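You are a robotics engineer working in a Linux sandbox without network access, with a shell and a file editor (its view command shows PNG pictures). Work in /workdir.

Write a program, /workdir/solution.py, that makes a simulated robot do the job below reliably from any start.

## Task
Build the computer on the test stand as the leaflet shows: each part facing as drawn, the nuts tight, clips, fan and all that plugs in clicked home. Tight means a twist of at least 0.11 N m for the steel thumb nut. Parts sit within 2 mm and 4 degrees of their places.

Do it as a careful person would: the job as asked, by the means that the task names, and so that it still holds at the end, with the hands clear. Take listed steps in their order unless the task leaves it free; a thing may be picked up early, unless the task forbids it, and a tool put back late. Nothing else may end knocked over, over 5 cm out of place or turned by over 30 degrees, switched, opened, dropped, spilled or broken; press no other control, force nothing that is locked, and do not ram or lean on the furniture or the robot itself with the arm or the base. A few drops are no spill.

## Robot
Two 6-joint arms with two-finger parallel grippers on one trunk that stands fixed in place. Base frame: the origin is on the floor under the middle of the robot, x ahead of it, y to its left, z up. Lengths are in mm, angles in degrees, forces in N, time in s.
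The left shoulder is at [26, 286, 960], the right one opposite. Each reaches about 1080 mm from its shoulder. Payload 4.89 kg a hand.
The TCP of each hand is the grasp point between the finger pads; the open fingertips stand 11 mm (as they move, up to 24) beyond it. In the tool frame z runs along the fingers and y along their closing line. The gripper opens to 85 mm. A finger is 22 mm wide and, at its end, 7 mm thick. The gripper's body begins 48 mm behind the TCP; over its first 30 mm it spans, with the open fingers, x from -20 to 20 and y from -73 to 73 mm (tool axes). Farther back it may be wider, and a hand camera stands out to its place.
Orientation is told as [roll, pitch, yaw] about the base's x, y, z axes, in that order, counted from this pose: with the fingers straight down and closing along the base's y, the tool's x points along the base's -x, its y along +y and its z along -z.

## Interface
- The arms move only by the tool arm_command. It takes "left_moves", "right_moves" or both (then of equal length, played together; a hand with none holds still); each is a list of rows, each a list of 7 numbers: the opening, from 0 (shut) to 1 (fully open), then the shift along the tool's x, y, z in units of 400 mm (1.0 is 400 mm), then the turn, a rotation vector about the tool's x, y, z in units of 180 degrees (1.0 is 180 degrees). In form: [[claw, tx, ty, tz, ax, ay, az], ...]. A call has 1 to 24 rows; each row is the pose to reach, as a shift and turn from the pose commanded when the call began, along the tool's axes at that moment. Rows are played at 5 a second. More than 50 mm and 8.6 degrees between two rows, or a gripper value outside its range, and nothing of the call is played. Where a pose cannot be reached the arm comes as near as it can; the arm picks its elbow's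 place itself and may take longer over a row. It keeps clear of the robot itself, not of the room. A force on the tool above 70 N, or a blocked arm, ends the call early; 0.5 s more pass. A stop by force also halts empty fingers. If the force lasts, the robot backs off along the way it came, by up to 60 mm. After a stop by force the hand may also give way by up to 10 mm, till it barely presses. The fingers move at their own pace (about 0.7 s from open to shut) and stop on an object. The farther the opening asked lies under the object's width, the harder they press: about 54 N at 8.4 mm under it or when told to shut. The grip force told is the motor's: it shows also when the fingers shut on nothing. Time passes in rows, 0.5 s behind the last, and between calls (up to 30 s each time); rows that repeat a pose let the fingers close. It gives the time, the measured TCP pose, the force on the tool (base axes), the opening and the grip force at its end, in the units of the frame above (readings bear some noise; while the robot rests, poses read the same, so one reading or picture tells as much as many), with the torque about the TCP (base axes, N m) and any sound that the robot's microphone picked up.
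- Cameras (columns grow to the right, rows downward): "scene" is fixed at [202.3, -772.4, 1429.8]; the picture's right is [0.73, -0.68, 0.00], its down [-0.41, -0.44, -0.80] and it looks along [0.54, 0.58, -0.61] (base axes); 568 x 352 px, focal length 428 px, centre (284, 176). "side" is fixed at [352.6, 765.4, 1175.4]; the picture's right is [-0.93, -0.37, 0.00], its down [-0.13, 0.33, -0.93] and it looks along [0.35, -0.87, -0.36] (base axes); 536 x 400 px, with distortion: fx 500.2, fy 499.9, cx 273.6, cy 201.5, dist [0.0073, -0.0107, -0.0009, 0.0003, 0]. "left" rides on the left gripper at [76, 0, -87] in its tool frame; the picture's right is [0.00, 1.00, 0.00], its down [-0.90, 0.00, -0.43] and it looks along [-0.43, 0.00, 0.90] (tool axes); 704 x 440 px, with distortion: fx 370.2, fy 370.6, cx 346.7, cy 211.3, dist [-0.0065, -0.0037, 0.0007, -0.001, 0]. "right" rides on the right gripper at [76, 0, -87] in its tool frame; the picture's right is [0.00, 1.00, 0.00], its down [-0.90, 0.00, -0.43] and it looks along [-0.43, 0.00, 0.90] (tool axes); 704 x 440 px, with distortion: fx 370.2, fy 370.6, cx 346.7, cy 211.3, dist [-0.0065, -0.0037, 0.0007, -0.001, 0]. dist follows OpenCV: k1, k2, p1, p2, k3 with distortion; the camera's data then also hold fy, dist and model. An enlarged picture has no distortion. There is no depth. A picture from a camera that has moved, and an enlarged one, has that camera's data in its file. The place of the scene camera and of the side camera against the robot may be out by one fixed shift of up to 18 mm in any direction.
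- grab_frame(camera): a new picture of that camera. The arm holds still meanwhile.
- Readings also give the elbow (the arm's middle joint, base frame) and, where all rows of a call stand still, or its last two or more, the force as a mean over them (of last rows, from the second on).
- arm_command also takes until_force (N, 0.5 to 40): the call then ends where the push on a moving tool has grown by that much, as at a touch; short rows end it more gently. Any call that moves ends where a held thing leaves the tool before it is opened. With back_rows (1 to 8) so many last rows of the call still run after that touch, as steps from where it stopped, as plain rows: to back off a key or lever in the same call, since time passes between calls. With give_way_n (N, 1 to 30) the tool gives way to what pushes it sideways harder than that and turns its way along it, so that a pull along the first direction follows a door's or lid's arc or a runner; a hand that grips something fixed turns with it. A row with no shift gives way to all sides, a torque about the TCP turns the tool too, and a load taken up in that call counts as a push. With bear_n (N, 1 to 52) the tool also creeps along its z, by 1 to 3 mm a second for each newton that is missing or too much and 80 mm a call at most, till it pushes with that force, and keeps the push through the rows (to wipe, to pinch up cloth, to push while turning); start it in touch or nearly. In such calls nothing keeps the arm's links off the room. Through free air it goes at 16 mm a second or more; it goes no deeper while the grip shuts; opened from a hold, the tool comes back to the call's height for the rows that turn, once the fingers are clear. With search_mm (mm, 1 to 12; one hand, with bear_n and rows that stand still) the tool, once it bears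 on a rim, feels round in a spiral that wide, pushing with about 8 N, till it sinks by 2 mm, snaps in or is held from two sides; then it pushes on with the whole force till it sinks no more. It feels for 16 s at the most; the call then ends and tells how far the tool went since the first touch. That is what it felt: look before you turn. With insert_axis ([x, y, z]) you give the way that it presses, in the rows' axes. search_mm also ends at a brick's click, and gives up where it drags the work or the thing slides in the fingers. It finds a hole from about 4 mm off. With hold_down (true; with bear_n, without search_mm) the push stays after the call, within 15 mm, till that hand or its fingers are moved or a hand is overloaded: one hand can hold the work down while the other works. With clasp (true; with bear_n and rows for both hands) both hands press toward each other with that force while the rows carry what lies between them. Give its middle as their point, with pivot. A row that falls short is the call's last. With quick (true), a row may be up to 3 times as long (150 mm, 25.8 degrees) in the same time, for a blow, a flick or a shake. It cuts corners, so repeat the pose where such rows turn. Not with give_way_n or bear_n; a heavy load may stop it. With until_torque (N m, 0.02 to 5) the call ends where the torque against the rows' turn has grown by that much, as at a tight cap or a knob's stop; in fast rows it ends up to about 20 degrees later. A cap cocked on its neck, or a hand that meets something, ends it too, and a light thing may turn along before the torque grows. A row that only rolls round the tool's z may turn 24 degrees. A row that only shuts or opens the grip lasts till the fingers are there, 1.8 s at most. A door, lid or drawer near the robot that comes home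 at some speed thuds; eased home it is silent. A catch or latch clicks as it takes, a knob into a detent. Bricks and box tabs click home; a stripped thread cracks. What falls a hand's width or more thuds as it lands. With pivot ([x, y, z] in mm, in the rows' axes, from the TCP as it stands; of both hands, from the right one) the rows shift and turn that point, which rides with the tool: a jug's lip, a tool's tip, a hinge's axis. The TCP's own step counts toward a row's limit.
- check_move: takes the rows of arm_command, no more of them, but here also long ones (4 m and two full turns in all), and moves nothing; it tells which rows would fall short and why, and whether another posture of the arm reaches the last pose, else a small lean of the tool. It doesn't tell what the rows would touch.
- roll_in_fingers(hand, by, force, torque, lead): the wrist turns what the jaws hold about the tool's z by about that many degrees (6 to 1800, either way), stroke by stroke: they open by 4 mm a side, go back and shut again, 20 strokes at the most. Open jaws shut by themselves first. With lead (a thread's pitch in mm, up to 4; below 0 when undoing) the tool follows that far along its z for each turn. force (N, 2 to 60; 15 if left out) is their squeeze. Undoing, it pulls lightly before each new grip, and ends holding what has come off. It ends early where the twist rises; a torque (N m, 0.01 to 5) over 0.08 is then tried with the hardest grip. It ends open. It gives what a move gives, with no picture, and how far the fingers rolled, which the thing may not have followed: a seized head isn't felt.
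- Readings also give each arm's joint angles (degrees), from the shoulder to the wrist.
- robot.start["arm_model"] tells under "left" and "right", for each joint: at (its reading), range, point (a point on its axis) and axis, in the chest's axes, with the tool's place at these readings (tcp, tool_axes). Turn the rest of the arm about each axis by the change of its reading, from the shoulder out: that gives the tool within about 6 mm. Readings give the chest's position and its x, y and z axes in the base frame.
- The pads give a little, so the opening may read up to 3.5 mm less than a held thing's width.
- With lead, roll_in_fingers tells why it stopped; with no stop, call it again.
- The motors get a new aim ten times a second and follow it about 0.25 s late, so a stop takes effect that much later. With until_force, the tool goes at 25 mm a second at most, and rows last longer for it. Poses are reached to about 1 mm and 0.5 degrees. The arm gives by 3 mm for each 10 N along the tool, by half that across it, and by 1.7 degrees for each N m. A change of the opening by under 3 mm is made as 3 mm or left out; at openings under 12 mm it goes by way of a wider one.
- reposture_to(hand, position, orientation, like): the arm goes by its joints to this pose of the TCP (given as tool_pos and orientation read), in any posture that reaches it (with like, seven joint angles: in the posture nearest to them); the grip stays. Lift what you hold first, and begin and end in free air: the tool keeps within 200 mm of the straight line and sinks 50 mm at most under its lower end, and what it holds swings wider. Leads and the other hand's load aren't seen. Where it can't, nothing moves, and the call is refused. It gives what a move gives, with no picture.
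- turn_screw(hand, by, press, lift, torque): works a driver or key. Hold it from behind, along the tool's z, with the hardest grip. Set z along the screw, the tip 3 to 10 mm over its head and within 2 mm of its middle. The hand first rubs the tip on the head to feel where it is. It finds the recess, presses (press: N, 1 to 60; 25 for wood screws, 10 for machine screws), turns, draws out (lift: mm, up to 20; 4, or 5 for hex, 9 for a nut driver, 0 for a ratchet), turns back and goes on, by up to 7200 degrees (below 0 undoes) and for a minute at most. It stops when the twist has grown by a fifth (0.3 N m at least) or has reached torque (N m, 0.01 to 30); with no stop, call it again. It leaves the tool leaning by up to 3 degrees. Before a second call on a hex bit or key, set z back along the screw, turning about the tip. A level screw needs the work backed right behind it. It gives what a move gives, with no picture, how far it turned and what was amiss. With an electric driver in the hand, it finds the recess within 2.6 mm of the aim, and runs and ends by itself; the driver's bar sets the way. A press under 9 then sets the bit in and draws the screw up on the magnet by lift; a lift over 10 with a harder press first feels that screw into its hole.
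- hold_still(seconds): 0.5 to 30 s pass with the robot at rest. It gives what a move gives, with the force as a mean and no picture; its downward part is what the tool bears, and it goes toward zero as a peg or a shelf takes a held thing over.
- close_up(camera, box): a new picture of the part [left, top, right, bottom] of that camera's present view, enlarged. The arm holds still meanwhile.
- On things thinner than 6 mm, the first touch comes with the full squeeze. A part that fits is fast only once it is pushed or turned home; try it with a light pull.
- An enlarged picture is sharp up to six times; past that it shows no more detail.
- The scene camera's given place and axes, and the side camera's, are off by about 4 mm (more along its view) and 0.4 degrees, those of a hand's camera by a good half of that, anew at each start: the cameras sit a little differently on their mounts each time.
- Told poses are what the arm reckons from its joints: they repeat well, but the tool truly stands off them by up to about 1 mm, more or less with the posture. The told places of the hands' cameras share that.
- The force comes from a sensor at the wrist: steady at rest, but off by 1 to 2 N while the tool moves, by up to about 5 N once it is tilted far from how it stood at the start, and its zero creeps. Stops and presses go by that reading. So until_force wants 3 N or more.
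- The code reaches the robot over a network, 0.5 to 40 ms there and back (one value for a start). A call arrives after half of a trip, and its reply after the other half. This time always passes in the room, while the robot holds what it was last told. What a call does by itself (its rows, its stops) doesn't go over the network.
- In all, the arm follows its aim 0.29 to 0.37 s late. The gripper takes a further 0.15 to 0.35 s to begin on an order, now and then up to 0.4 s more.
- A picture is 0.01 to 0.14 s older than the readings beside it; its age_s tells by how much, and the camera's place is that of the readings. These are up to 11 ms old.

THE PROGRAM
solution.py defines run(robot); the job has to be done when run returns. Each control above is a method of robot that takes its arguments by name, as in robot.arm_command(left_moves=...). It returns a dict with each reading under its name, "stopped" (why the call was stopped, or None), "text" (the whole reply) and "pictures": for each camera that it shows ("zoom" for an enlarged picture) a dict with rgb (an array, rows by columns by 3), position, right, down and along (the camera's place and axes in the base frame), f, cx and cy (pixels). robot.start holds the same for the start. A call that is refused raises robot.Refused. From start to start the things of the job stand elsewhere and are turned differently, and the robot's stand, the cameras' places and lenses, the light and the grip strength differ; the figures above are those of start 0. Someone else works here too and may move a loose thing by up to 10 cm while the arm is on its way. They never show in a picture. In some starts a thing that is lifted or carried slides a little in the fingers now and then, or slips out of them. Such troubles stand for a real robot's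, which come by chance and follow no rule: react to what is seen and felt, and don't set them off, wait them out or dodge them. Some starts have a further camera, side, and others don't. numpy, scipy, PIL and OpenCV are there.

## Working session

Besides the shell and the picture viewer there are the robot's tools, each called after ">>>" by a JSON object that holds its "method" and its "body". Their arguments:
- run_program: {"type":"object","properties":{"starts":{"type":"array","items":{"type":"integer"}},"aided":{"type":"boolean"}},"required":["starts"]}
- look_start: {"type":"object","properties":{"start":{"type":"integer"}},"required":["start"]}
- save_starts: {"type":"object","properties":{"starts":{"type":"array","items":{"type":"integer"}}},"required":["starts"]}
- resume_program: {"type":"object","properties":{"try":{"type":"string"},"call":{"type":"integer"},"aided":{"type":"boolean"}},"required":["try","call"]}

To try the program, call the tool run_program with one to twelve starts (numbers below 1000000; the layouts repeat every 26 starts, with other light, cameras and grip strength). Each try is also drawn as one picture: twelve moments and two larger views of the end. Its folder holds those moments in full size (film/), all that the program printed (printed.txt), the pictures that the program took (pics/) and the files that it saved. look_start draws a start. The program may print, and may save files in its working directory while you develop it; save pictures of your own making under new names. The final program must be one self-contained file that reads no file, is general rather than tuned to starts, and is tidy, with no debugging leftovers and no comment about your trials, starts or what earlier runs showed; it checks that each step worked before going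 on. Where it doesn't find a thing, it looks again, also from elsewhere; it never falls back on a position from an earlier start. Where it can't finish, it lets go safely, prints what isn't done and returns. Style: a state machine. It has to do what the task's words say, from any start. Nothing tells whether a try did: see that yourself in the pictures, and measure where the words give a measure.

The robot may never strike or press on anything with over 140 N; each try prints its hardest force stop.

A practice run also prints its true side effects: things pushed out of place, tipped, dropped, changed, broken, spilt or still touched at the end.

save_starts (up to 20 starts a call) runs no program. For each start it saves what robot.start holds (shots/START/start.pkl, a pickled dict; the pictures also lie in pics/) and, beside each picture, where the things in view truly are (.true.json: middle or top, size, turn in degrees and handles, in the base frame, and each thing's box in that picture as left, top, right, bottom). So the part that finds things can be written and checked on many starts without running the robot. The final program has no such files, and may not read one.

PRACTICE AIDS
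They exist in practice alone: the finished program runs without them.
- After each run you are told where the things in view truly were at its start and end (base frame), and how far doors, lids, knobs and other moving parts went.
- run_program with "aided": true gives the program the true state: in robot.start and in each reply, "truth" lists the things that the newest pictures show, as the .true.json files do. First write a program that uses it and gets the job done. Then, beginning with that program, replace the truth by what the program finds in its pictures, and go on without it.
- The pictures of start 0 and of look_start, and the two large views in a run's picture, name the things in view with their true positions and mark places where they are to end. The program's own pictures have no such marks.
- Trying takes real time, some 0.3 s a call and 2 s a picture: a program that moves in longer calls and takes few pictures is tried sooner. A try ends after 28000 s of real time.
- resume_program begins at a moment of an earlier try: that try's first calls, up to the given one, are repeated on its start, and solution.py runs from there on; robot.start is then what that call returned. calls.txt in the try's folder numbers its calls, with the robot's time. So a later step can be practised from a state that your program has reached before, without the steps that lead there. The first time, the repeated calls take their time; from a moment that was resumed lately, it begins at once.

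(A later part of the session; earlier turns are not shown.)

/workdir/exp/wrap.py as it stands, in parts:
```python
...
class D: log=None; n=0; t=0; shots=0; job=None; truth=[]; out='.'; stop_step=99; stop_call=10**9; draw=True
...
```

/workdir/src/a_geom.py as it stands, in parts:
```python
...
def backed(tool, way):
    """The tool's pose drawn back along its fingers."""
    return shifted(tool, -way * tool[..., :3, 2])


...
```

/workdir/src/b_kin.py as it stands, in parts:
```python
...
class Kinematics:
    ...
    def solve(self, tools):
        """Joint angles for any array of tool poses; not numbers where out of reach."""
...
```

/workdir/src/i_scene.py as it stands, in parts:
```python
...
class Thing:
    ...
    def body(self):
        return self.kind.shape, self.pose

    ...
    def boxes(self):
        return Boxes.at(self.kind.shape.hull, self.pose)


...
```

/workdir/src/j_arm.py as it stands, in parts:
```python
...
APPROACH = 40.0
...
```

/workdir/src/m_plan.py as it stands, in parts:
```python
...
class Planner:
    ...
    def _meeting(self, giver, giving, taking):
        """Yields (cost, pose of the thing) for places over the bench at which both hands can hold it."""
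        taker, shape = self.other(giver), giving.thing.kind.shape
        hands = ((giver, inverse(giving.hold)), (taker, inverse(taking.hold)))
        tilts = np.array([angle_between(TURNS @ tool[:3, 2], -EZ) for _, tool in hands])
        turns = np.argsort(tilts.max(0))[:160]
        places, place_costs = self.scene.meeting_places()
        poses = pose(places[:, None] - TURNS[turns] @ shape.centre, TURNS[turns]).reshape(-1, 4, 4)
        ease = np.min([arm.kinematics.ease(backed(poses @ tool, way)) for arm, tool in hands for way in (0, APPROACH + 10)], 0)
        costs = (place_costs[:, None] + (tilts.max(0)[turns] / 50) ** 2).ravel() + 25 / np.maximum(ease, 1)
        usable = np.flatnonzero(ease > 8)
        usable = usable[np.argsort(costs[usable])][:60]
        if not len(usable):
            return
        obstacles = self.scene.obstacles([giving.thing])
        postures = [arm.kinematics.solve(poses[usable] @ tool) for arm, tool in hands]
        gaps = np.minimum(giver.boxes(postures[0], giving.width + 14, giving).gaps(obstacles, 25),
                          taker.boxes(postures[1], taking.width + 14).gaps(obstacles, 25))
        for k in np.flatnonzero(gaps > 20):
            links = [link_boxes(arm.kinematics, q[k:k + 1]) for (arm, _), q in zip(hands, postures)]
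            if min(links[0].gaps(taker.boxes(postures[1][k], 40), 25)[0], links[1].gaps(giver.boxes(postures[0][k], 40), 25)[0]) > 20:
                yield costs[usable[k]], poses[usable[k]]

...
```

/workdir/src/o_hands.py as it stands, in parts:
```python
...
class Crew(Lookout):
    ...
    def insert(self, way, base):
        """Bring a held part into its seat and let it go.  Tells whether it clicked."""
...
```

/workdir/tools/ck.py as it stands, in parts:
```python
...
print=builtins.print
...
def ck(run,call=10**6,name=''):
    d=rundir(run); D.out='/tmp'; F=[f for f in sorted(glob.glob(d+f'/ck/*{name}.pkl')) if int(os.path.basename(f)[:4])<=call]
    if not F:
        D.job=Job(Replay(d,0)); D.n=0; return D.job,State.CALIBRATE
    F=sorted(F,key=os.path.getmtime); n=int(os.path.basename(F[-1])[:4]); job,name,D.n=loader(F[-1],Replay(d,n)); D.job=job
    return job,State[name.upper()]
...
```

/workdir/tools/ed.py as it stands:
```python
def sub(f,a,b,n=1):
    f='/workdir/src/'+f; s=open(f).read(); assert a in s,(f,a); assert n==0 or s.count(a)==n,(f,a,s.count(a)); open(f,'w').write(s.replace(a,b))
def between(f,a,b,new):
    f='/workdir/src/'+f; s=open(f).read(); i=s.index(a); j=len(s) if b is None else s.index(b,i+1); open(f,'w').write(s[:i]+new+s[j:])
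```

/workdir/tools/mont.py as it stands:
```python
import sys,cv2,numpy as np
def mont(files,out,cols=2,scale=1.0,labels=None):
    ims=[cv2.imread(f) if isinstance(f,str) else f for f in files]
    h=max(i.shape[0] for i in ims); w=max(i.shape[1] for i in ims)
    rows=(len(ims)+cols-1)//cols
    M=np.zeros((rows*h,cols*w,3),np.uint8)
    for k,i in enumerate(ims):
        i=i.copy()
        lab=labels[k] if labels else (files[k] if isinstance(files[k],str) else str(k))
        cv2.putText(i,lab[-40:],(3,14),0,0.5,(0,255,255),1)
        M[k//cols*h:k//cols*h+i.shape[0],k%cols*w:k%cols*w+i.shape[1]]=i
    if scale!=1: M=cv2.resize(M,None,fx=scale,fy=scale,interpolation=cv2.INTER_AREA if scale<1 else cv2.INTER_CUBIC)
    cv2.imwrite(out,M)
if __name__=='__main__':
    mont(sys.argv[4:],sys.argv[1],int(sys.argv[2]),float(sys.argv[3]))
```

```bash
cd /workdir; export OMP_NUM_THREADS=1; python - <<'E'
import sys
sys.path.insert(0,'tools')
from ed import *
sub('m_plan.py','''        gaps = np.minimum(giver.boxes(postures[0], giving.width + 14, giving).gaps(obstacles, 25),
                          taker.boxes(postures[1], taking.width + 14).gaps(obstacles, 25))
''','''        apart = [arm.kinematics.solve(backed(poses[usable] @ tool, APPROACH + 10)) for arm, tool in hands]
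        bodies = [giver.boxes(postures[0], giving.width + 14, giving), giver.boxes(apart[0], giving.width + 14),
                  taker.boxes(postures[1], taking.width + 14), taker.boxes(apart[1], taking.width + 14)]
        gaps = np.min([body.gaps(obstacles, 25) for body in bodies], 0)
''')
E
cat src/o_hands.py
```

```text
# ----------------------------------------------------------------------------
# Handling: picking up, laying down, passing over, fitting, pressing and tightening.
# ----------------------------------------------------------------------------

TOUCH, WIGGLE = 4.0, 1.3
THREAD_START = 4.3
THREAD_TURN = 2150.0
NUT_OPENING = NUT_WIDTH + 5
SNUG, TIGHT = 0.12, 0.2
FIRM_PUSHES = (22, 30, 37, 43, 48, 53, 58)


class Push:
    """A hand that bears down on a point of a part, on its way to a goal."""

    def __init__(self, arm, goal, point):
        self.arm, self.goal, self.point = arm, goal, point
        self.snaps, self.centre = arm.snaps, vec(0, 0, 0)

    @property
    def clicked(self):
        return self.arm.snaps > self.snaps

    @property
    def height(self):
        return self.arm.pose[2, 3] - self.goal[2, 3]

    def _aim(self, force):
        offset = self.centre + self.height * EZ
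        return self.arm.bearing(shifted(self.goal, offset), self.point + offset, -force * EZ)

    def bear(self, forces, low, wiggle=0.0):
        """Push with growing forces, each for as long as the part sinks, till a click or till it is low enough."""
        ring = wiggle * direction(np.arange(0, 360, 45))
        for force in forces:
            before = np.inf
            while low < self.height < before - 1.2 and not self.clicked:
                before, aim = self.height, self._aim(force)
                if self.arm.play([aim, *shifted(aim, ring[:8 * bool(wiggle)]), aim, aim]) and not self.clicked:
                    raise Trouble("the push was stopped")

    def seek(self, headings):
        """Slide the part outward along headings, under a light push, till it sinks.  Tells whether it is in a hole."""
        start, held = self.height, 0
        for angle in headings:
            aim = self._aim(7)
            self.arm.follow([aim] * 2)
            self.arm.play(shifted(aim, direction(angle) * vec(1, 2, 3, 4, 4)[:, None]), until_force=8)
            place = (self.arm.pose[:3, 3] - self.goal[:3, 3]) * (1, 1, 0)
            if self.height < start - 0.9 or self.clicked:
                self.centre = place
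                return True
            held += length(place - self.centre) < 1.6
            if held == 4:
                return True
        return False

    def ease(self):
        self.arm.follow([self._aim(0.5)] * 2)


class Twist:
    """A hand that turns a nut on its stud.  The arm gives to the nut in each grip, which shows better where the stud is."""

    def __init__(self, arm, tool, centre):
        self.arm, self.tool, self.centre, self.seen = arm, tool, centre, centre
        self.step = 22.5 if angle_between(tool[:3, 2], -EZ) < 0.1 else 7.5

    def _arc(self, start, end, step):
        angles = np.linspace(start, end, math.ceil(abs(end - start) / step) + 1)
        return [turned(self.tool, EZ, -angle, self.centre) for angle in angles]

    def _follow_the_nut(self):
        closing = self.arm.pose[:3, 1] * (1, 1, 0)
        offset = self.centre + 0.7 * closing * ((self.arm.pose[:3, 3] - self.centre) @ closing) - self.seen
        centre = self.seen + offset * min(1.0, 1.5 / max(length(offset), 0.1))
        self.tool, self.centre = shifted(self.tool, centre - self.centre), centre

    def stroke(self, angle, firmly):
        """Go back, grip and turn.  Tells whether the nut withstood; one that does may also push light fingers aside."""
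        arm = self.arm
        back = [arm.aim] + self._arc((heading(self.tool[:3, 1]) - heading(arm.aim[:3, 1]) + 45) % 360 - 45, 0, self.step)
        arm.follow(back + [self.tool] * 3, [NUT_OPENING] * (len(back) + 1) + [0 if firmly else NUT_WIDTH - 3.5] * 2)
        if not arm.grips(NUT_WIDTH - 1):
            raise Trouble("the nut is not on its stud")
        self._follow_the_nut()
        if max(distance(arm.pose, arm.aim)) > 2:
            arm.aim = arm.pose
        arc = self._arc(0, angle, 3 if firmly else self.step)
        stop = arm.play(arc, until_torque=TIGHT if firmly else SNUG) or ""
        pushed_aside = "left the tool" in stop or min(distance(arm.pose, np.array(arc))[0]) > 2.5
        if not pushed_aside:
            self._follow_the_nut()
        return "torque" in stop or (pushed_aside and not firmly)


class Crew(Lookout):
    """Handles the parts.  Each skill checks its outcome and raises Trouble where that is wrong."""

    @property
    def holder(self):
        return next((arm for arm in self.arms if arm.grasp), None)

    def widest(self, tool, grasp, margins=(14, 10, 7)):
        """The widest useful opening for which there is room round a grasp and on the way to it."""
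        tools = backed(tool, vec(0, 8, 18, 30)[:, None])
        obstacles = Boxes.joined([self.scene.obstacles([grasp.thing]), Boxes.at(grasp.thing.kind.shape.hull, tool @ grasp.hold)])
        openings = np.minimum(grasp.width + vec(*margins), FULL_OPENING)
        roomy = (opening for opening in openings if Boxes.at(finger_spans(opening), tools, 0).gaps(obstacles, 1)[0] > 0.8
                 and Boxes.at(body_spans(opening), tools, 0).gaps(self.scene.obstacles([grasp.thing]), 3)[0] > 2)
        return next(roomy, min(grasp.width + 4.5, FULL_OPENING))

    def _close_in(self, arm, tool, grasp):
        """Feel the way from before a thing to its grasp and shut the fingers; they draw back again if that fails."""
        opening = arm.asked
        arm.settle(backed(tool, APPROACH - 10))
        short = 0.0
        if arm.feel(tool, 6):
            short = (tool[:3, 3] - arm.pose[:3, 3]) @ tool[:3, 2]
            arm.follow([backed(arm.pose, 0.8)] * 2)
        if short < 2.5:
            arm.set_opening(0)
            if arm.grips(grasp.width, grasp.exact):
                return
        arm.let_go(opening)
        raise Trouble("the fingers met something on their way" if short >= 2.5 else "the fingers did not shut on the part as planned")

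    def pick(self, way):
        arm, grasp, thing = way.arm, way.grasp, way.grasp.thing
        kind, placed = thing.kind, way.tool @ grasp.hold
        trust = 0.7 ** len(thing.failed_grasps)
        thing.failed_grasps.append(way.tool)
        self.travel(arm, backed(way.tool, APPROACH), self.widest(way.tool, grasp))
        views, others = [arm.look(thing.centre, kind.shape.radius + 14)], self.scene.occluders(kind, placed, thing)
        fit = fit_shape(kind.shape, placed, views, 2.5, (placed, stiffness(0.8, 0.8)), others)
        if fit.count > 25 and judge(kind, fit.pose, views, others) < 0.45 * trust * min(thing.score, 0.8):
            raise Trouble(f"the {kind.name} is no longer where it was")
        self._close_in(arm, fit.pose @ inverse(grasp.hold), grasp)
        arm.grasp, thing.held, thing.pose = grasp, True, fit.pose
        arm.draw_back(EZ, LIFT)
        if not arm.grips(grasp.width, grasp.exact):
            raise Trouble(f"the {kind.name} did not come along")
        thing.failed_grasps.pop()

    def nudge(self, way, thing):
        """Set shut fingertips down behind a thing and push it over the bench."""
        arm = way.arm
        thing.failed_grasps.append(way.tool)
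        self.travel(arm, backed(way.tool, 25), 0)
        arm.settle(backed(way.tool, 22))
        if arm.feel(backed(way.tool, -0.5), TOUCH, 3):
            arm.follow([shifted(arm.pose, EZ)] * 2)
        start = arm.aim
        arm.feel(shifted(start, way.shift), 12)
        way_gone = (arm.pose[:3, 3] - start[:3, 3]) @ unit(way.shift)
        thing.pose, thing.exact = shifted(thing.pose, max(way_gone - 4, 0) * unit(way.shift)), False
        arm.draw_back(-unit(way.shift), 4)
        arm.draw_back(-arm.aim[:3, 2], 25)

    def still_holds(self, arm):
        """Whether a hand has its thing; the opening tells, but for thin things, which have to be seen."""
        grasp, kind = arm.grasp, arm.grasp.thing.kind
        if arm.opening > 1.5 or grasp.width > 5:
            return arm.opening > 1.5
        views = [arm.look(apply(arm.held_pose, kind.shape.centre), kind.shape.radius + 10)]
        return self._fit_held(arm.pose, grasp, views, ())[0] > POSSIBLE

    def put_down(self, way):
        arm, thing = way.arm, way.grasp.thing
        self.travel(arm, shifted(way.tool, 18 * EZ))
        if arm.feel(shifted(way.tool, -8 * EZ), TOUCH):
            arm.follow([shifted(arm.pose, 0.7 * EZ)] * 2)
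        thing.failed_grasps = []
        arm.let_go(self.widest(arm.pose, way.grasp))

    def lay_off(self, arm):
        """Get rid of a held thing: on a free spot, or else gently on whatever is under it."""
        try:
            way = self.planner.way_down(arm, arm.grasp, arm.grasp.thing.pose)
            if way:
                self.put_down(way)
        finally:
            if arm.grasp:
                arm.feel(shifted(arm.aim, (self.scene.level - arm.aim[2, 3]) * EZ), TOUCH)
                arm.let_go(min(arm.opening + 12, FULL_OPENING))

    @staticmethod
    def _fit_held(tool, grasp, views, others):
        """Fit a held thing to views, nearby first and then as if it had slid.  Gives (score, pose)."""
        kind, start = grasp.thing.kind, tool @ grasp.hold
        results = []
        for reach, shift, turn in ((3, (1.5, 0.5, 1.5), (1.5, 3, 1.5)), (10, (6, 0.7, 6), (3, 12, 3))):
            placed = fit_shape(kind.shape, start, views, reach, (start, stiffness(shift, turn, tool)), others, budget=350).pose
            results.append((judge(kind, placed, views, others) * (0.93 if results else 1), placed))
            if results[0][0] > 0.7:
                break
        return max(results, key=lambda result: result[0])

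    def pass_over(self, way):
        """Bring a held thing to a meeting place, where the other hand takes it."""
        taker, giver, thing = way.arm, self.other(way.arm), way.grasp.thing
        shape, giving = thing.kind.shape, giver.grasp
        self.travel(giver, way.tool @ way.grasp.hold @ inverse(giving.hold))
        self.travel(taker, backed(way.tool, APPROACH + 10), self.widest(way.tool, way.grasp))
        views = [arm.look(apply(giver.held_pose, shape.centre), shape.radius + 14) for arm in (taker, giver)]
        views[0].blockers += giver.hand()
        score, placed = self._fit_held(giver.pose, giving, views, ())
        if score < POSSIBLE:
            raise Trouble(f"the {thing.kind.name} is not in the hand as it should be")
        shift, turn = distance(placed, giver.held_pose)
        giving.hold = inverse(giver.pose) @ placed
        if shift > 5 or turn > 7:
            raise Trouble(f"the {thing.kind.name} has slid in the fingers")
        placed = fit_shape(shape, placed, views[:1], 2, (placed, stiffness(0.8, 0.5))).pose
        self._close_in(taker, placed @ inverse(way.grasp.hold), way.grasp)
        giver.grasp, taker.grasp = None, way.grasp
        giver.let_go(self.widest(giver.pose, giving))
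        if not taker.grips(way.grasp.width):
            raise Trouble(f"the {thing.kind.name} was lost between the hands")

    def _measure(self, arm, base, seat):
        """See a held part over its seat with both cameras and correct its hold.  Gives the seat as this arm reckons it."""
        grasp, kind, watcher = arm.grasp, arm.grasp.thing.kind, self.other(arm)
        point = (seat[:3, 3] + apply(arm.held_pose, kind.shape.centre)) / 2
        half = max(48, 0.9 * kind.shape.radius)
        views = [arm.look(point, half)]
        held = [(kind.shape, arm.held_pose)]
        targets = np.vstack([apply(arm.held_pose, kind.shape.corners[::2] * 0.8), seat[:3, 3] + kind.entry * EZ])
        own_side, near_side = heading(views[0].position - point), heading(watcher.kinematics.base - point)
        sides = sorted((own_side + 90, own_side - 90), key=lambda side: abs(wrap(side - near_side)))
        for side in [near_side - 40, near_side + 40] if kind is BOARD else [near_side + np.clip(wrap(sides[0] - near_side), -50, 50)]:
            view = self.observe(watcher, point, half, (52, side, 200 + kind.shape.radius), targets)
            if view:
                view.blockers += arm.hand()
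                views.append(view)
        self.park(watcher)
        corrections = [self.register(view, base, seat[:3, 3], held) for view in views]
        tool, others = corrections[0] @ arm.pose, self.scene.occluders(kind, arm.held_pose)
        score, placed = self._fit_held(tool, grasp, views, others)
        if score < POSSIBLE:
            raise Trouble(f"the {kind.name} is not in the hand as it should be")
        rivals = [(judge(kind, rival, views, others), rival) for rival in look_alikes(kind, placed)]
        placed = max([(1.2 * score, placed)] + rivals, key=lambda result: result[0])[1]
        grasp.hold = inverse(tool) @ placed
        return inverse(corrections[0]) @ seat

    def insert(self, way, base):
        """Bring a held part into its seat and let it go.  Tells whether it clicked."""
        arm, grasp, kind = way.arm, way.grasp, way.grasp.thing.kind
        self.travel(arm, shifted(way.tool, (kind.entry + HOVER + 6) * EZ))
        expected, seat = grasp.hold, way.tool @ grasp.hold
        seat = self._measure(arm, base, seat)
        shift, turn = distance(expected, grasp.hold)
        if turn > 12 or ((shift > 2.5 or turn > 4) and not self.planner.way_in(arm, grasp, seat)):
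            raise Trouble(f"the {kind.name} has slid in the fingers")
        if kind.turns == ROUND:
            seat = pose(seat[:3, 3], rot_between(arm.held_pose[:3, 2], seat[:3, 2]) @ arm.held_pose[:3, :3])
        goal = shifted(seat, THREAD_START * (kind is NUT) * EZ) @ inverse(grasp.hold)
        arm.settle(shifted(seat @ inverse(grasp.hold), (kind.entry + 3) * EZ))
        push, low = Push(arm, goal, seat[:3, 3]), -3 if kind.clicks else 0.7
        arm.feel(shifted(goal, -4 * EZ), TOUCH, 3)
        push.bear((9, 14), low, WIGGLE)
        found = push.clicked or push.height < (2.6 if kind.clicks else 1.4)
        if not found and push.seek(heading(seat[:3, 0]) + vec(0, 180, 90, 270, 45, 225, 135, 315)):
            push.bear((9, 14, 20, 26) if kind is MEMORY else (9, 14), max(low, 5.0 * (kind is MEMORY)), WIGGLE)
            found = push.height < (6.7 if kind is MEMORY else 5.8 if kind.clicks else 2.2)
        if kind.clicks and (found or push.height < 5.4):
            push.bear(FIRM_PUSHES, max(push.height - 7, low))
        if kind is NUT and found:
            push.bear((9,), -THREAD_START / 2)
        push.ease()
        if kind is NUT and push.height < -THREAD_START / 2:
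            grasp.hold, grasp.thing.pose = (spun(NUT, placed, rot(EY, 180)) for placed in (grasp.hold, arm.held_pose))
            raise Trouble("the nut slides over the thread, so it is upside down")
        if not (found or push.clicked):
            raise Trouble(f"the {kind.name} stands {push.height:.1f} mm over its seat")
        arm.let_go(self.widest(arm.pose, grasp, (10, 7)))
        return push.clicked

    def seat_error(self, thing, base, arm=None):
        """How a part stands off its seat: (sideways, height, turn); seen from where an arm is, or else from two sides."""
        kind, seat = thing.kind, thing.pose
        views = [arm.look(thing.centre, max(48, 0.9 * kind.shape.radius))] if arm else self.close_views(thing)
        for view in views:
            self.register(view, base, seat[:3, 3])
        others = self.scene.occluders(kind, seat, thing)
        prior = seat, stiffness((0.5, 0.5, 3) if arm else 3, (2, 2, 1.5) if arm else 5)
        placed = fit_shape(kind.shape, seat, views, 5, prior, others).pose
        if judge(kind, placed, views, others) < 0.3:
            return np.inf, np.inf, np.inf
        shift = placed[:3, 3] - seat[:3, 3]
        return length(shift[:2]), shift[2], angle_between(placed[:3, 2], seat[:3, 2]) if kind.turns == ROUND else distance(placed, seat)[1]

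    def _come_over(self, arm, tool, opening, thing, base):
        """Bring a hand over a fitted part.  Gives what has to be done to poses there for this arm's reckoning."""
        self.travel(arm, shifted(tool, 14 * EZ), opening)
        return inverse(self.register(arm.look(thing.centre, 55), base, thing.pose[:3, 3]))

    def press(self, thing, base):
        """Press a part home with shut fingertips.  Tells whether it clicked."""
        way = self.planner.way_to_press(thing)
        if not way:
            raise Trouble(f"no fingertip gets at the {thing.kind.name}")
        arm = way.arm
        correction = self._come_over(arm, way.tool, 0, thing, base)
        goal = correction @ way.tool
        arm.settle(shifted(goal, 11 * EZ))
        push = Push(arm, goal, apply(correction @ thing.pose, EZ * thing.kind.shape.high[2]))
        if arm.feel(shifted(goal, -5 * EZ), TOUCH, 3):
            push.bear((15, 27, 38, 47, 55) if thing.kind.clicks else (10,), -3)
            push.ease()
        arm.draw_back(EZ, 20)
        return push.clicked

    def tighten(self, nut, base):
        """Turn a nut down its stud, stroke by stroke, until it withstands a firm twist.  Gives the way that did it."""
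        cost, tool, stroke, arm = min(((*self.planner.strokes(arm, nut), arm) for arm in self.arms), key=lambda arc: arc[0])
        if not np.isfinite(cost):
            raise Trouble("no hand can turn the nut")
        centre = apply(self._come_over(arm, tool, NUT_OPENING, nut, base), nut.pose[:3, 3])
        tool = shifted(tool, centre - nut.pose[:3, 3])
        twist = Twist(arm, tool, centre)
        arm.settle(shifted(tool, 14 * EZ))
        try:
            if arm.feel(tool, 6) and arm.pose[2, 3] > tool[2, 3] + 2.5:
                raise Trouble("the fingers met something beside the nut")
            total = withstood = 0
            while withstood < 3:
                firmly = withstood > 0 or total > 1.25 * THREAD_TURN
                angle = min(stroke, 60) if firmly else stroke
                withstood = withstood + 1 if twist.stroke(angle, firmly) else 0
                total += angle
                if total > 2.5 * THREAD_TURN:
                    raise Trouble("the nut does not get tight")
            return Way(cost, arm, tool, None)
        finally:
            arm.aim = arm.pose
            arm.let_go(NUT_OPENING)
```

```bash
cd /workdir; cat src/p_job.py src/n_crew.py
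```

```text
# ----------------------------------------------------------------------------
# The job, as a state machine.
# ----------------------------------------------------------------------------

MOST_SETBACKS = 24
MOST_INSERTIONS = 4

# Ever wider searches of the whole bench: the views' tilt and turn, and the shift of their places.
SEARCHES = [(22, 60, 50), (22, -60, -50), (38, 0, 75)]


class State(enum.Enum):
    CALIBRATE = enum.auto()
    SURVEY = enum.auto()
    CHOOSE = enum.auto()
    SEARCH = enum.auto()
    LOCATE = enum.auto()
    NUDGE = enum.auto()
    PICK = enum.auto()
    CARRY = enum.auto()
    PASS_OVER = enum.auto()
    PUT_DOWN = enum.auto()
    INSERT = enum.auto()
    PRESS = enum.auto()
    TIGHTEN = enum.auto()
    CHECK = enum.auto()
    RECOVER = enum.auto()
    FINISH = enum.auto()
    DONE = enum.auto()


class Job:
    """Goes through the leaflet's steps.  Each state is the method of its name and gives the next state."""

    def __init__(self, robot):
        self.robot = robot
        self.arms = [Arm(robot, "left"), Arm(robot, "right")]
        self.crew = self.scene = None
        self.step = 0
        self.thing = self.way = self.hint = None
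        self.aside = self.clicked = False
        self.setbacks = self.searches = self.insertions = self.presses = 0

    def run(self, state=State.CALIBRATE):
        while state is not State.DONE:
            try:
                state = getattr(self, state.name.lower())()
            except (Trouble, self.robot.Refused) as trouble:
                print(f"{state.name.lower()}: {trouble}")
                self.setbacks += 1
                state = State.DONE if state is State.FINISH else State.FINISH if self.setbacks > MOST_SETBACKS else State.RECOVER

    @property
    def kind(self):
        return STEPS[self.step][0]

    @property
    def base(self):
        """What the present step's part goes onto."""
        return self.scene.stand if self.kind is BOARD else self.scene.of_kind(BOARD)[0]

    @property
    def seat(self):
        return self.base.pose @ STEPS[self.step][1]

    def _found_again(self, thing):
        """Whether a close look confirms a thing; the longer the search, the less is asked.  A doubtful thing gets two grasps."""
        spent = thing.score < SURE and len(thing.failed_grasps) >= 2
        return not spent and self.crew.locate(thing, CRISP - 0.06 * self.searches)

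    def _lose(self, thing, place):
        """Forget a thing that is not where it was thought to be, and look for it round a place."""
        self.scene.things.remove(thing)
        if thing.score < SURE:
            self.scene.false_sightings.append((thing.kind, thing.centre))
        self.thing, self.hint = None, place
        return State.SEARCH

    def _unseat(self):
        """Take the part that failed in its seat for a loose thing again."""
        self.thing.seat, self.thing.exact, self.presses = None, False, 0
        raise Trouble(f"the {self.kind.name} is not in its seat")

    def calibrate(self):
        stand = look_for_stand(self.arms, vec(-40, -5, 30) + 12 * (self.setbacks % 3 - 1) * bool(self.setbacks))
        if stand is None:
            raise Trouble("the test stand is not in sight")
        self.scene = Scene(stand)
        crew = Crew(self.arms, self.scene)
        crew.calibrate_cameras()
        self.crew = crew
        return State.SURVEY

    def survey(self):
        middle = self.scene.stand.pose[:3, 3] + 10 * EZ
        sights = self.crew.survey(0, 0, 0) + self.crew.sweep([middle], 30, 0, 255)
        self.scene.discover(sights, [BOARD] + FIXTURES + PARTS[1:])
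        self.scene.discover(sights, PARTS, True)
        self.scene.find_pedestal(sights)
        return State.CHOOSE

    def choose(self):
        """Pick the thing to deal with: all parts have to be known, and the seat free, before the mainboard covers the stand."""
        if self.step == len(STEPS) or self.setbacks > MOST_SETBACKS:
            return State.FINISH
        loose = [thing for thing in self.scene.things if thing.loose]
        wanted = PARTS if self.kind is BOARD and self.searches < 2 else [self.kind]
        parts = [thing for thing in loose if thing.kind is self.kind]
        doubtful = [thing for thing in loose if thing.score < SURE and not thing.exact and thing.kind in wanted]
        if doubtful:
            self.thing = doubtful[0]
            return State.CHOOSE if self._found_again(self.thing) else self._lose(self.thing, self.thing.centre)
        if not parts or (wanted is PARTS and any(self.scene.missing(kind) for kind in PARTS)):
            return State.SEARCH
        part = min(parts, key=lambda thing: length(thing.centre - self.seat[:3, 3])
                   + 200 * (len(thing.failed_grasps) + thing.stuck + (thing.score < SURE)))
        low, high = self.kind.shape.low - 14, self.kind.shape.high + 14
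        floor = self.base.pose[2, 3] - self.seat[2, 3]
        room = Boxes.at([((low[0], high[0]), (low[1], high[1]), (floor + 1, high[2] + 40))], self.seat)
        self.thing = (self.scene.loose_in(room, part) + [part])[0]
        self.aside = self.thing is not part
        return State.LOCATE

    def search(self):
        """Look for missing things: round the last hint, else over the whole bench from ever new sides."""
        if self.hint is not None:
            place, self.hint = self.hint * (1, 1, 0) + (self.scene.level + 6) * EZ, None
            sights = self.crew.sweep([place], 18, 70, 290) + self.crew.sweep([place], 18, -70, 290)
        elif self.searches < len(SEARCHES):
            sights = self.crew.survey(*SEARCHES[self.searches])
            self.searches += 1
            self.scene.false_sightings.clear()
        else:
            print(f"no {self.kind.name} was found")
            return State.FINISH
        self.scene.discover(sights, FIXTURES + PARTS, True)
        return State.CHOOSE

    def locate(self):
        """Find the chosen thing exactly, and a way to take it up; what lies on it or too near goes aside first."""
        thing, planner = self.thing, self.crew.planner
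        if not self._found_again(thing):
            self.setbacks += thing.score >= SURE
            return self._lose(thing, thing.centre)
        cover = self.scene.lying_on(thing)
        if not cover:
            self.way = None if self.aside else planner.way_to_turn(thing) or planner.way_to_seat(thing, self.seat)
            self.way = self.way or planner.way_aside(thing)
            if self.way:
                return State.PICK if self.way.grasp else State.NUDGE
            thing.stuck = True
        self.setbacks += 1
        self.thing, self.aside = cover or self.scene.nearest_loose(thing), True
        if not self.thing or self.setbacks > MOST_SETBACKS:
            raise Trouble(f"no hand gets at the {thing.kind.name}")
        return State.LOCATE

    def nudge(self):
        self.setbacks += 1
        self.crew.nudge(self.way, self.thing)
        self.scene.unstick()
        return State.CHOOSE

    def pick(self):
        self.crew.pick(self.way)
        self.insertions = 0
        return State.CARRY

    def carry(self):
        """Decide where the held thing goes: into its seat, to the other hand, or down on the bench."""
        arm, planner = self.crew.holder, self.crew.planner
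        if self.aside or self.insertions >= MOST_INSERTIONS:
            self.way = planner.way_down(arm, arm.grasp, self.thing.pose, None if self.aside else self.seat)
        else:
            self.way = planner.way_on(arm, self.seat)
        if not self.way:
            raise Trouble(f"there is no free spot for the {self.thing.kind.name}")
        return State.INSERT if self.way.seats else State.PUT_DOWN if self.way.arm is arm else State.PASS_OVER

    def pass_over(self):
        self.insertions += 1
        self.crew.pass_over(self.way)
        self.insertions -= 1
        return State.CARRY

    def put_down(self):
        self.crew.put_down(self.way)
        self.setbacks += not self.aside
        self.scene.unstick()
        return State.CHOOSE

    def insert(self):
        self.insertions += 1
        self.hint = self.thing.centre if self.kind is BOARD else None
        self.clicked = self.crew.insert(self.way, self.base)
        self.thing.pose = self.thing.seat = self.seat
        return State.TIGHTEN if self.kind is NUT else State.CHECK

    def press(self):
        self.presses += 1
        self.clicked = self.crew.press(self.thing, self.base)
        self.way = None
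        return State.CHECK

    def tighten(self):
        self.presses += 1
        self.way = self.crew.tighten(self.thing, self.base)
        self.clicked = True
        return State.CHECK

    def check(self):
        """See that the part sits in its seat, from where the hand is and, in doubt, from two sides."""
        needs_click = (self.kind.clicks or self.kind is NUT) and not self.clicked
        for arm in (self.way.arm, None) if self.way else (None,):
            sideways, height, turn = self.crew.seat_error(self.thing, self.base, arm)
            home = sideways < 1.6 and height < (2.5 if self.clicked and self.kind.clicks else 1.2) and turn < 3
            if home:
                break
        if home and (not needs_click or (self.presses >= 2 and height < 0.5 and self.kind is not NUT)):
            print(f"{self.kind.name} fitted")
            self.step += 1
            self.thing = None
            self.setbacks = self.searches = self.presses = 0
            self.scene.unstick()
            return State.CHOOSE if self.hint is None else State.SEARCH
        latched_askew = self.kind.clicks and self.clicked and height < 1
        if sideways < 2.5 and turn < 10 and height < self.kind.entry and not latched_askew and self.presses < (6 if self.kind is NUT else 3):
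            return State.TIGHTEN if self.kind is NUT else State.PRESS
        return self._unseat()

    def recover(self):
        """Get the hands clear and find out what they hold."""
        if not self.crew:
            return State.CALIBRATE
        for arm in sorted(self.arms, key=lambda arm: bool(arm.grasp)):
            arm.aim = arm.pose
            if arm.grasp:
                arm.draw_back(EZ, 10 + arm.grasp.thing.kind.entry)
            elif arm.asked < FULL_OPENING:
                arm.let_go(min(max(arm.asked, arm.opening + 6), FULL_OPENING))
        arm = self.crew.holder
        if arm and self.crew.still_holds(arm):
            return State.CARRY
        if arm:
            place, arm.grasp = apply(arm.held_pose, self.thing.kind.shape.centre), None
            return self._lose(self.thing, place)
        if self.thing and self.thing.seat is not None:
            self.way, self.clicked = None, self.clicked and self.kind is not NUT
            return State.CHECK
        return State.CHOOSE if len(self.scene.things) > 2 else State.SURVEY

    def finish(self):
        """Lay down what is still held, take the hands clear and tell what is not done."""
        if self.step < len(STEPS):
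            print("not done: " + ", ".join(kind.name for kind, _ in STEPS[self.step:]))
        arm = self.crew and self.crew.holder
        if arm:
            self.crew.lay_off(arm)
        for arm in self.arms if self.crew else ():
            self.crew.park(arm)
        return State.DONE


def run(robot):
    Job(robot).run()


# ----------------------------------------------------------------------------
# Both arms in the scene: getting about and looking.
# ----------------------------------------------------------------------------

# Changes to a wished view's tilt, azimuth and range, the smallest first.
WISH_CHANGES = sorted(itertools.product((0, 14, -14, 27, 40), (0, 20, -20, 40, -40, 65, -65, 95, -95), (0, 70, 160, 300)),
                      key=lambda change: abs(change[0]) / 14 + abs(change[1]) / 30 + change[2] / 70)
SURVEY_PLACES = [(x, y) for k, x in enumerate(range(-450, 451, 150)) for y in (-175, -5, 165)[::1 - 2 * (k % 2)]
                 if y < 100 or abs(x) > 160]
SIGHT_RADIUS = 125.0
VIEW_GAP, VIEW_HEIGHT = 18.0, 48.0


def look_for_stand(arms, swings):
    """Draw both arms back and find the stand from high above.  Gives its rough pose, or None."""
    def swing(arm, angle):
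        arm.arrive(arm.kinematics.forward(postures_between(arm.kinematics, arm.posture, home_posture(angle))), FULL_OPENING)

    views = []
    for arm in arms:
        swing(arm, HOME_SWING)
    for arm in arms:
        own = []
        for angle in swings:
            swing(arm, angle)
            own.append(arm.look())
        swing(arm, HOME_SWING)
        arm.gain[:] = 1.25 * bench_gain(own)
        views += own
    return find_stand(views)


class Lookout:
    """Moves the arms through free air, one at a time, and finds things with their cameras."""

    def __init__(self, arms, scene):
        self.arms, self.scene, self.planner = arms, scene, Planner(scene, arms)
        self.other = self.planner.other

    def nearest_arm(self, point):
        return min(self.arms, key=lambda arm: length(arm.kinematics.base - point) + 1e4 * bool(arm.grasp))

    def _in_the_way(self, arm):
        other = self.other(arm)
        return Boxes.joined([self.scene.obstacles(), other.boxes(other.posture, other.opening, other.grasp)])

    def _fly(self, arm, goal, opening):
        rows = find_route(arm, goal, arm.opening if opening is None else opening, self._in_the_way(arm), self.scene.level)
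        if rows:
            later = arm.asked if opening is None else opening
            arm.arrive(rows, np.where(np.arange(len(rows)) < len(rows) // 2, min(arm.asked, later), later))
        return bool(rows)

    def park(self, arm):
        """Send an empty hand home."""
        home = arm.kinematics.forward(home_posture())
        if not arm.grasp and distance(arm.aim, home)[0] > 20:
            self._fly(arm, home, FULL_OPENING)

    def travel(self, arm, goal, opening=None):
        """Bring a hand to a pose, with the other arm out of its way."""
        self.park(self.other(arm))
        if not self._fly(arm, goal, opening):
            raise Trouble(f"there is no clear way for the {arm.name} arm")

    def observe(self, arm, point, half, wish, targets=None, but=None):
        """A picture of a point from as near a wished (tilt, azimuth, range) as reach and a clear sight allow, or None."""
        other = self.other(arm)
        self.park(other)
        eyes = [eye_at(point, *vec(*wish) + change) for change in WISH_CHANGES if wish[0] + change[0] < 72]
        screens = Boxes.joined([other.boxes(other.posture, other.opening)]
                               + [thing.boxes() for thing in self.scene.things if thing is not but and not thing.held])
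        obstacles = Boxes.joined([self._in_the_way(arm), Boxes.at([(*BENCH_AREA, (0, VIEW_HEIGHT - VIEW_GAP))], self.scene.stand.pose)])

        @functools.cache
        def hidden(k):
            return np.mean(sight_lines(eyes[k], [point] if targets is None else targets).gaps(screens, 1) < 0)

        def roomy_viewpoints():
            for least, most in ((-1, 0.15), (0.15, 0.6), (0.6, 1)):
                for k, eye in enumerate(eyes):
                    tools = viewpoints(arm, eye, point)[:8] if least < hidden(k) <= most else []
                    if len(tools):
                        yield from tools[arm.boxes(arm.kinematics.solve(tools), FULL_OPENING).gaps(obstacles, VIEW_GAP) >= VIEW_GAP][:2]

        for tool in itertools.islice(roomy_viewpoints(), 10):
            if self._fly(arm, tool, FULL_OPENING):
                return arm.look(point, half)
        return None

    def calibrate_cameras(self):
        """Find each camera's mount and colour balance, and with them the exact poses of stand and leaflet."""
        stand, found = self.scene.stand, []
        for arm in self.arms:
            self.park(self.other(arm))
            pad_views = []
            for opening in (70, 25):
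                arm.set_opening(opening)
                pad_views.append(arm.look(apply(arm.pose, 5 * EZ), max(22, 0.42 * opening)))
            middle = stand.pose[:3, 3] + 10 * EZ
            toward = heading(arm.kinematics.base - middle)
            views = [self.observe(arm, middle, None, (32, toward + turn, 300), but=stand) for turn in (-65, 0, 65)]
            views = [view for view in views if view]
            if not views:
                raise Trouble(f"the {arm.name} camera cannot get a view of the stand")
            arm.gain[:] = bench_gain(views, stand.pose)
            for view in views:
                view.gain = arm.gain
            rough = fit_shape(STAND.shape, stand.pose, views, 30, finest=4).pose
            found.append((calibrate(arm, pad_views, views, rough, (8, 5, 3, 2, 1.2, 0.8)), views))
        ranges = [np.mean([length(view.position - middle) for view in views]) for _, views in found]
        mean = blend(found[0][0], found[1][0], ranges[0] ** 4 / (ranges[0] ** 4 + ranges[1] ** 4))
        stand.pose = pose(mean[:3, 3], rot(EZ, heading(mean[:3, 0])))
        self.scene.fit_leaflet(found[0][1] + found[1][1])

    def sweep(self, places, tilt, turn, range_mm):
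        """Pictures of places, from a side that is turned from the robot's, as sights for Scene.discover."""
        sights = []
        for place in sorted(places, key=lambda place: self.nearest_arm(place).name):
            arm = self.nearest_arm(place)
            view = self.observe(arm, place, None, (tilt, heading(arm.kinematics.base - place) + turn, range_mm), [place + 45 * EZ])
            if view:
                sights.append((view, place, SIGHT_RADIUS * range_mm / 255))
        return sights

    def survey(self, tilt, turn, shift):
        """Sights of the whole bench."""
        return self.sweep(apply(self.scene.stand.pose, [(x + shift, y, 6) for x, y in SURVEY_PLACES]), tilt, turn, 255)

    def close_views(self, thing):
        """Two enlarged pictures of a thing; a lying clip is seen from one of its ends."""
        arm, shape = self.nearest_arm(thing.centre), thing.kind.shape
        toward = arm.kinematics.base - thing.centre
        tilt, azimuth, apart = 28, heading(toward), 55
        if thing.kind is CLIP and abs(thing.pose[2, 2]) < 0.7:
            tilt, azimuth, apart = 45, heading(thing.pose[:3, 2] * np.sign(thing.pose[:3, 2] @ toward)), 28
        corners = apply(thing.pose, shape.corners)
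        targets = 0.8 * corners[np.argsort(corners[:, 2])[4:]] + 0.2 * thing.centre + 3 * EZ
        views = [self.observe(arm, thing.centre, shape.radius + 30, (tilt, azimuth + turn, 190 + 0.6 * shape.radius), targets, thing)
                 for turn in (-apart, apart)]
        return [view for view in views if view]

    def locate(self, thing, least):
        """Find a loose thing exactly, and those of its near neighbours that show well.  Tells whether it is there."""
        views = self.close_views(thing)
        if not views or not self.scene.relocate(thing, views, least):
            return False
        for other in self.scene.near(thing.centre, thing.kind.shape.radius + 15, thing):
            if other.loose and not other.exact and other.boxes().gaps(thing.boxes(), 22)[0] < 22 and len(best_views(views, other.centre)) > 1:
                self.scene.relocate(other, views, 0.6)
        return True

    def register(self, view, base, point, held=()):
        """Correct a view's place by the stand or the board as it shows round a point.  Gives the correction."""
        radius = 75 if base.kind is BOARD else 200
        others = list(held) + [thing.body for thing in self.scene.near(point, radius, base) if thing.kind.grips]
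        seen = fit_shape(base.kind.shape, base.pose, [view], 3, (base.pose, stiffness(1.5, 0.4)), others, (point, radius)).pose
        correction = base.pose @ inverse(seen)
        view.camera, view.blockers = correction @ view.camera, [(shape, correction @ placed) for shape, placed in view.blockers]
        return correction
```

```bash
cd /workdir; export OMP_NUM_THREADS=1; cat tools/ck.py | head -80; ls runs | tail -30; df -h /workdir /tmp; ls /tmp/*.py | tail -40
```

```text
"""loads the current sources + wrap; ck(run,call) gives the job at the last checkpoint <= call with a replaying robot"""
import glob,re,sys,os,pickle
W='/workdir/'
for f in sorted(glob.glob(W+'src/*.py'))+[W+'exp/wrap.py']: exec(compile(open(f).read(),f,'exec'))
sys.path.insert(0,W+'tools')
from mont import mont
print=builtins.print
def rundir(run): return W+'runs/'+run if '_' in str(run) else sorted(glob.glob(W+f'runs/*_start{run}'))[-1]
class Replay:
    class Refused(Exception): pass
    def __init__(s,d,n):
        s.R=[]; f=open(d+'/replies.pkl','rb')
        try:
            while 1:
                r=pickle.load(f)
                if r[0]>n or (r[0]<0 and s.R): s.R.append(r)
        except (EOFError,pickle.UnpicklingError): pass
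        if os.path.exists(d+'/start.pkl'): s.start=pickle.load(open(d+'/start.pkl','rb'))
    def __getattr__(s,name):
        def call(**k):
            if not s.R or s.R[0][1]!=name: L('replay ends at',name); raise Halt()
            n,_,r=s.R.pop(0)
            if n<0: raise s.Refused(r)
            D.n=n; D.truth=r.get('truth',D.truth); D.t=r.get('t',D.t)
            return dict(r,pictures={c:dict(p,rgb=cv2.imdecode(p['rgb'],1)) for c,p in r['pictures'].items()})
        return call
def ck(run,call=10**6,name=''):
    d=rundir(run); D.out='/tmp'; F=[f for f in sorted(glob.glob(d+f'/ck/*{name}.pkl')) if int(os.path.basename(f)[:4])<=call]
    if not F:
        D.job=Job(Replay(d,0)); D.n=0; return D.job,State.CALIBRATE
    F=sorted(F,key=os.path.getmtime); n=int(os.path.basename(F[-1])[:4]); job,name,D.n=loader(F[-1],Replay(d,n)); D.job=job
    return job,State[name.upper()]
def replay(run,call,until,name=''):
    job,st=ck(run,call,name); D.stop_call=until
    try: job.run(st)
    except Halt: pass
    return job
if sys.argv[0].endswith('ck.py'): replay(sys.argv[1],int(sys.argv[2]),int(sys.argv[3]))
036_start9
037_start26
037_start27
037_start28
037_start29
037_start30
037_start31
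037_start32
037_start33
037_start35
037_start38
039_start0
039_start16
039_start25
039_start26
039_start3
039_start31
039_start32
039_start33
039_start9
040_start34
040_start36
040_start37
040_start39
040_start40
040_start41
040_start43
040_start44
040_start45
040_start46
Filesystem      Size  Used Avail Use% Mounted on
/dev/vda        252G   11G   71G  14% /
/dev/vda        252G   11G   71G  14% /
/tmp/b.py
/tmp/c.py
/tmp/cmp.py
/tmp/cmp2.py
/tmp/comp.py
/tmp/comp2.py
/tmp/d31.py
/tmp/e.py
/tmp/e1.py
/tmp/e2.py
/tmp/e_fit_new.py
/tmp/e_fit_old.py
/tmp/f1.py
/tmp/g_new.py
/tmp/nov.py
/tmp/o.py
/tmp/r.py
/tmp/slips.py
/tmp/snap.py
/tmp/t.py
/tmp/t1.py
/tmp/t2.py
/tmp/t3.py
/tmp/t_fs.py
/tmp/t_g.py
/tmp/t_ins.py
/tmp/why.py
/tmp/why2.py
/tmp/why3.py
/tmp/z.py
```

```bash
cd /workdir; cat tools/t_surv.py | head -70; cat /tmp/cmp2.py; cat tools/t_plan2.py | head -50; ls /tmp/surv* tools/*.pkl /tmp/*.txt 2>/dev/null | tail -30
```

```text
"""replays the start of runs up to the survey's pictures, caches (scene, sights), and runs the discovery"""
from ck import *
D.log=open('/dev/null','w'); D.draw=False; D.out='/tmp'
os.makedirs('/tmp/sv',exist_ok=True); k0,kn=int(sys.argv[1]),int(sys.argv[2]); res={}
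class J: robot=None
for d in sorted(glob.glob(W+'runs/03[679]_*')+glob.glob(W+'runs/0[4-9]?_*'))[k0::kn]:
    run=os.path.basename(d); f=f'/tmp/sv/{run}.pkl'
    if not os.path.exists(f):
        if not os.path.exists(d+'/start.pkl'): continue
        job=D.job=Job(Replay(d,0)); D.n=0; keep=Scene.discover
        def grab(sc,sights,*a): Pk(open(f,'wb')).dump((sc,sights)); raise Halt()
        Scene.discover=grab
        try: job.run()
        except (Halt,Exception) as e: pass
        Scene.discover=keep
        if not os.path.exists(f): print(run,'no replay'); continue
    D.job=J(); sc,sights=loader(f,None); J.scene=sc; t=time.process_time()
    sc.discover(sights,[BOARD]+FIXTURES+PARTS[1:]); sc.discover(sights,PARTS,True); sc.find_pedestal(sights)
    res[run]=[(t.kind.name,round(float(t.score),2),np.round(sc.local(t.centre)).astype(int)) for t in sc.things[2:]]
    print(run,f'{time.process_time()-t:.0f}s miss',[k.name for k in PARTS+FIXTURES[:2] if sc.missing(k)],'low',[(n,s,p.tolist()) for n,s,p in res[run] if s<SURE],flush=True)
pickle.dump(res,open(f'/tmp/sv_{sys.argv[3]}_{k0}.pkl','wb'))
import pickle,numpy as np,sys
def ld(t): 
    r={}
    for k in (0,1): r.update(pickle.load(open(f'/tmp/sv_{t}_{k}.pkl','rb')))
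    return r
o,n=ld(sys.argv[1]),ld(sys.argv[2])
for run in sorted(n):
    for A,B,t in ((o,n,'old only'),(n,o,'new only')):
        x=[(a,s,p.tolist()) for a,s,p in A.get(run,[]) if not any(a==b and np.linalg.norm(p-q)<6 for b,_,q in B.get(run,[]))]
        if x: print(run,t,x)
from t_plan import *
def aside(pl,w,o):
    o.pose=pl.way_down(w.arm,w.grasp,w.tool@w.grasp.hold).tool@w.grasp.hold if w.grasp else shifted(o.pose,w.shift)
def deliver(pl,sc,t,seat,out):
    """follows the job's logic with ideal motions"""
    for n in range(5):
        o=sc.lying_on(t)
        if o:
            w=pl.way_aside(o); out.append(f'[cover {o.kind.name[:4]} {txt(w)}]')
            if w: aside(pl,w,o)
        w=pl.way_to_turn(t) or pl.way_to_seat(t,seat) or pl.way_aside(t)
        if not w:
            o=sc.nearest_loose(t); w=o and pl.way_aside(o); out.append(f'NONE at{np.round(sc.local(t.centre))}up{np.round(t.pose[2,:3],1)} near {o and o.kind.name[:4]} {txt(w)}')
            if not w: return False
            aside(pl,w,o); continue
        if not w.grasp: out.append(txt(w)); aside(pl,w,t); continue
        out.append(txt(w)+'R'*(not w.grasp.exact)); arm,g=w.arm,w.grasp; t.pose=w.tool@g.hold; t.held=True
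        for k in range(4):
            arm.grasp=g; w=pl.way_on(arm,seat); arm.grasp=None
            if w is None: out.append('STUCK'); return False
            if w.arm is not arm: out.append('over '+txt(w)); arm,g=w.arm,w.grasp; continue
            break
        t.held=False; t.pose=w.tool@g.hold
        if w.seats: out.append('in '+txt(w)); return True
        t.pose=shifted(t.pose,EZ*0); out.append(f'down {txt(w)}{np.round(sc.local(t.centre))}')
    return False
if __name__=='__main__':
  for s in map(int,sys.argv[1:]):
    sc=scene_of(s); B=sc.stand.pose; sc.things=[t for t in sc.things if not t.loose or not(abs(sc.local(t.centre)[0])<205 and sc.local(t.centre)[1]>112)]
    arms=arms_of(s); pl=Planner(sc,arms); res=[]; t0=time.process_time()
    for t in sc.loose_in(Boxes.at([((-128,128),(-108,108),(0,100))],B),sc.of_kind(BOARD)[0]):
        w=pl.way_aside(t)
        if w: aside(pl,w,t)
        if not w or not w.grasp or not w.grasp.exact: res.append(f'aside {t.kind.name[:4]} {txt(w)}')
    board=B@STEPS[0][1]
    for kind,seat in [(BOARD,np.eye(4))]+STEPS[1:]:
        C=[t for t in sc.of_kind(kind) if t.loose]
        if not C: continue
        t=C[0]; out=[]; t1=time.process_time(); ok=deliver(pl,sc,t,board@seat,out); t.held=False
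        t.pose=board@seat; t.seat=seat
        if kind is NUT:
            x=min(((round(c),a.name[0],st,round(float(angle_between(T[:3,2],-EZ)))) for a in arms for c,T,st in [pl.strokes(a,t)] if c<999),default=None)
            if x is None or x[2]<45: out.append(f'R strokes {x}')
        dt=time.process_time()-t1; x=' '.join(out)
        if not ok or 'R' in x or x.count('over')>1 or (x.count('down')>(kind in(CLIP,BEEPER))) or dt>12: res.append(f'{kind.name[:4]}{"" if ok else " FAIL"} ({dt:.0f}s): '+x)
    print(s,f'{time.process_time()-t0:.0f}s',' | '.join(res),flush=True)
/tmp/a0.txt
/tmp/a1.txt
/tmp/a2.txt
/tmp/b0.txt
/tmp/b1.txt
/tmp/b2.txt
/tmp/p0.txt
/tmp/p1.txt
/tmp/r0.txt
/tmp/r1.txt
/tmp/rl.txt
/tmp/rl_old.txt
/tmp/top.txt
tools/pfit_cache.pkl
```

```bash
cd /workdir/tools; export OMP_NUM_THREADS=1; ls -lt /tmp/sv_*.pkl | head; (timeout 560 python t_surv.py 0 2 c14 > /tmp/s0.txt 2>&1 &) ; timeout 560 python t_surv.py 1 2 c14 > /tmp/s1.txt 2>&1; sleep 5; cat /tmp/s0.txt /tmp/s1.txt | cut -c1-220
```

```text
-rw-r--r-- 1 agent agent 21258 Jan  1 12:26 /tmp/sv_old_1.pkl
-rw-r--r-- 1 agent agent 22818 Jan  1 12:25 /tmp/sv_old_0.pkl
-rw-r--r-- 1 agent agent 22818 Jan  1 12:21 /tmp/sv_new_0.pkl
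-rw-r--r-- 1 agent agent 21258 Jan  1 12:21 /tmp/sv_new_1.pkl
036_start0 11s miss [] low []
036_start10 11s miss [] low []
036_start13 11s miss [] low []
036_start6 16s miss [] low [('cooler', 0.41, [15, -173, 19])]
036_start8 10s miss [] low []
037_start26 15s miss [] low [('thumb nut', 0.37, [-60, -231, 11])]
037_start28 14s miss [] low [('diagnostic card', 0.29, [400, -23, 6])]
037_start30 11s miss [] low []
037_start32 13s miss [] low []
037_start35 16s miss [] low []
039_start0 14s miss [] low []
039_start25 27s miss [] low [('processor', 0.41, [-123, -154, 16])]
039_start3 17s miss [] low [('thumb nut', 0.41, [-194, -99, 8])]
039_start32 11s miss [] low []
039_start9 14s miss [] low []
040_start36 11s miss [] low []
040_start39 17s miss [] low []
040_start41 17s miss [] low []
040_start44 18s miss [] low [('cooler', 0.41, [-18, -174, 23])]
036_start1 14s miss [] low [('graphics card', 0.28, [153, -140, 9])]
036_start12 10s miss [] low []
036_start4 15s miss [] low [('power module', 0.4, [141, 85, 9])]
036_start7 22s miss [] low [('memory module', 0.29, [338, 25, 25]), ('storage stick', 0.37, [270, -205, 6])]
036_start9 16s miss [] low [('storage stick', 0.23, [-236, 14, 18])]
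037_start27 13s miss [] low []
037_start29 16s miss [] low []
037_start31 13s miss [] low []
037_start33 14s miss [] low []
037_start38 14s miss [] low []
039_start16 13s miss [] low []
039_start26 18s miss [] low [('thumb nut', 0.38, [-60, -231, 12])]
039_start31 16s miss [] low [('processor', 0.41, [-116, -170, 17])]
039_start33 11s miss [] low []
040_start34 11s miss [] low []
040_start37 15s miss [] low [('processor', 0.37, [-132, -162, 15])]
040_start40 17s miss [] low [('thumb nut', 0.34, [-431, -229, 14])]
040_start43 10s miss [] low []
040_start45 11s miss [] low []
```

```bash
cd /workdir/tools; export OMP_NUM_THREADS=1; sleep 15; python /tmp/cmp2.py new c14 | grep -v '^040' | cut -c1-200; timeout 500 python - <<'E' 2>&1 | tail -20
from ck import *
D.draw=False
job,st=ck('040_start46',913)
print(st,D.n)
import os
print(sorted(os.listdir(W+'runs/040_start46/ck'))[-45:-25])
E
```

```text
036_start12 old only [('thumb nut', 0.31, [-97, 34, 12])]
036_start12 new only [('thumb nut', 0.53, [-99, 35, 6])]
036_start13 old only [('thumb nut', 0.81, [-430, -114, 4])]
036_start13 new only [('thumb nut', 0.42, [-430, -113, 11])]
State.CARRY 910
['0667_carry.pkl', '0688_choose.pkl', '0688_locate.pkl', '0698_carry.pkl', '0714_choose.pkl', '0714_locate.pkl', '0726_carry.pkl', '0758_choose.pkl', '0758_locate.pkl', '0768_carry.pkl', '0801_choose.pkl', '0801_locate.pkl', '0815_carry.pkl', '0834_choose.pkl', '0834_locate.pkl', '0844_carry.pkl', '0856_carry.pkl', '0895_choose.pkl', '0895_locate.pkl', '0910_carry.pkl']
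```

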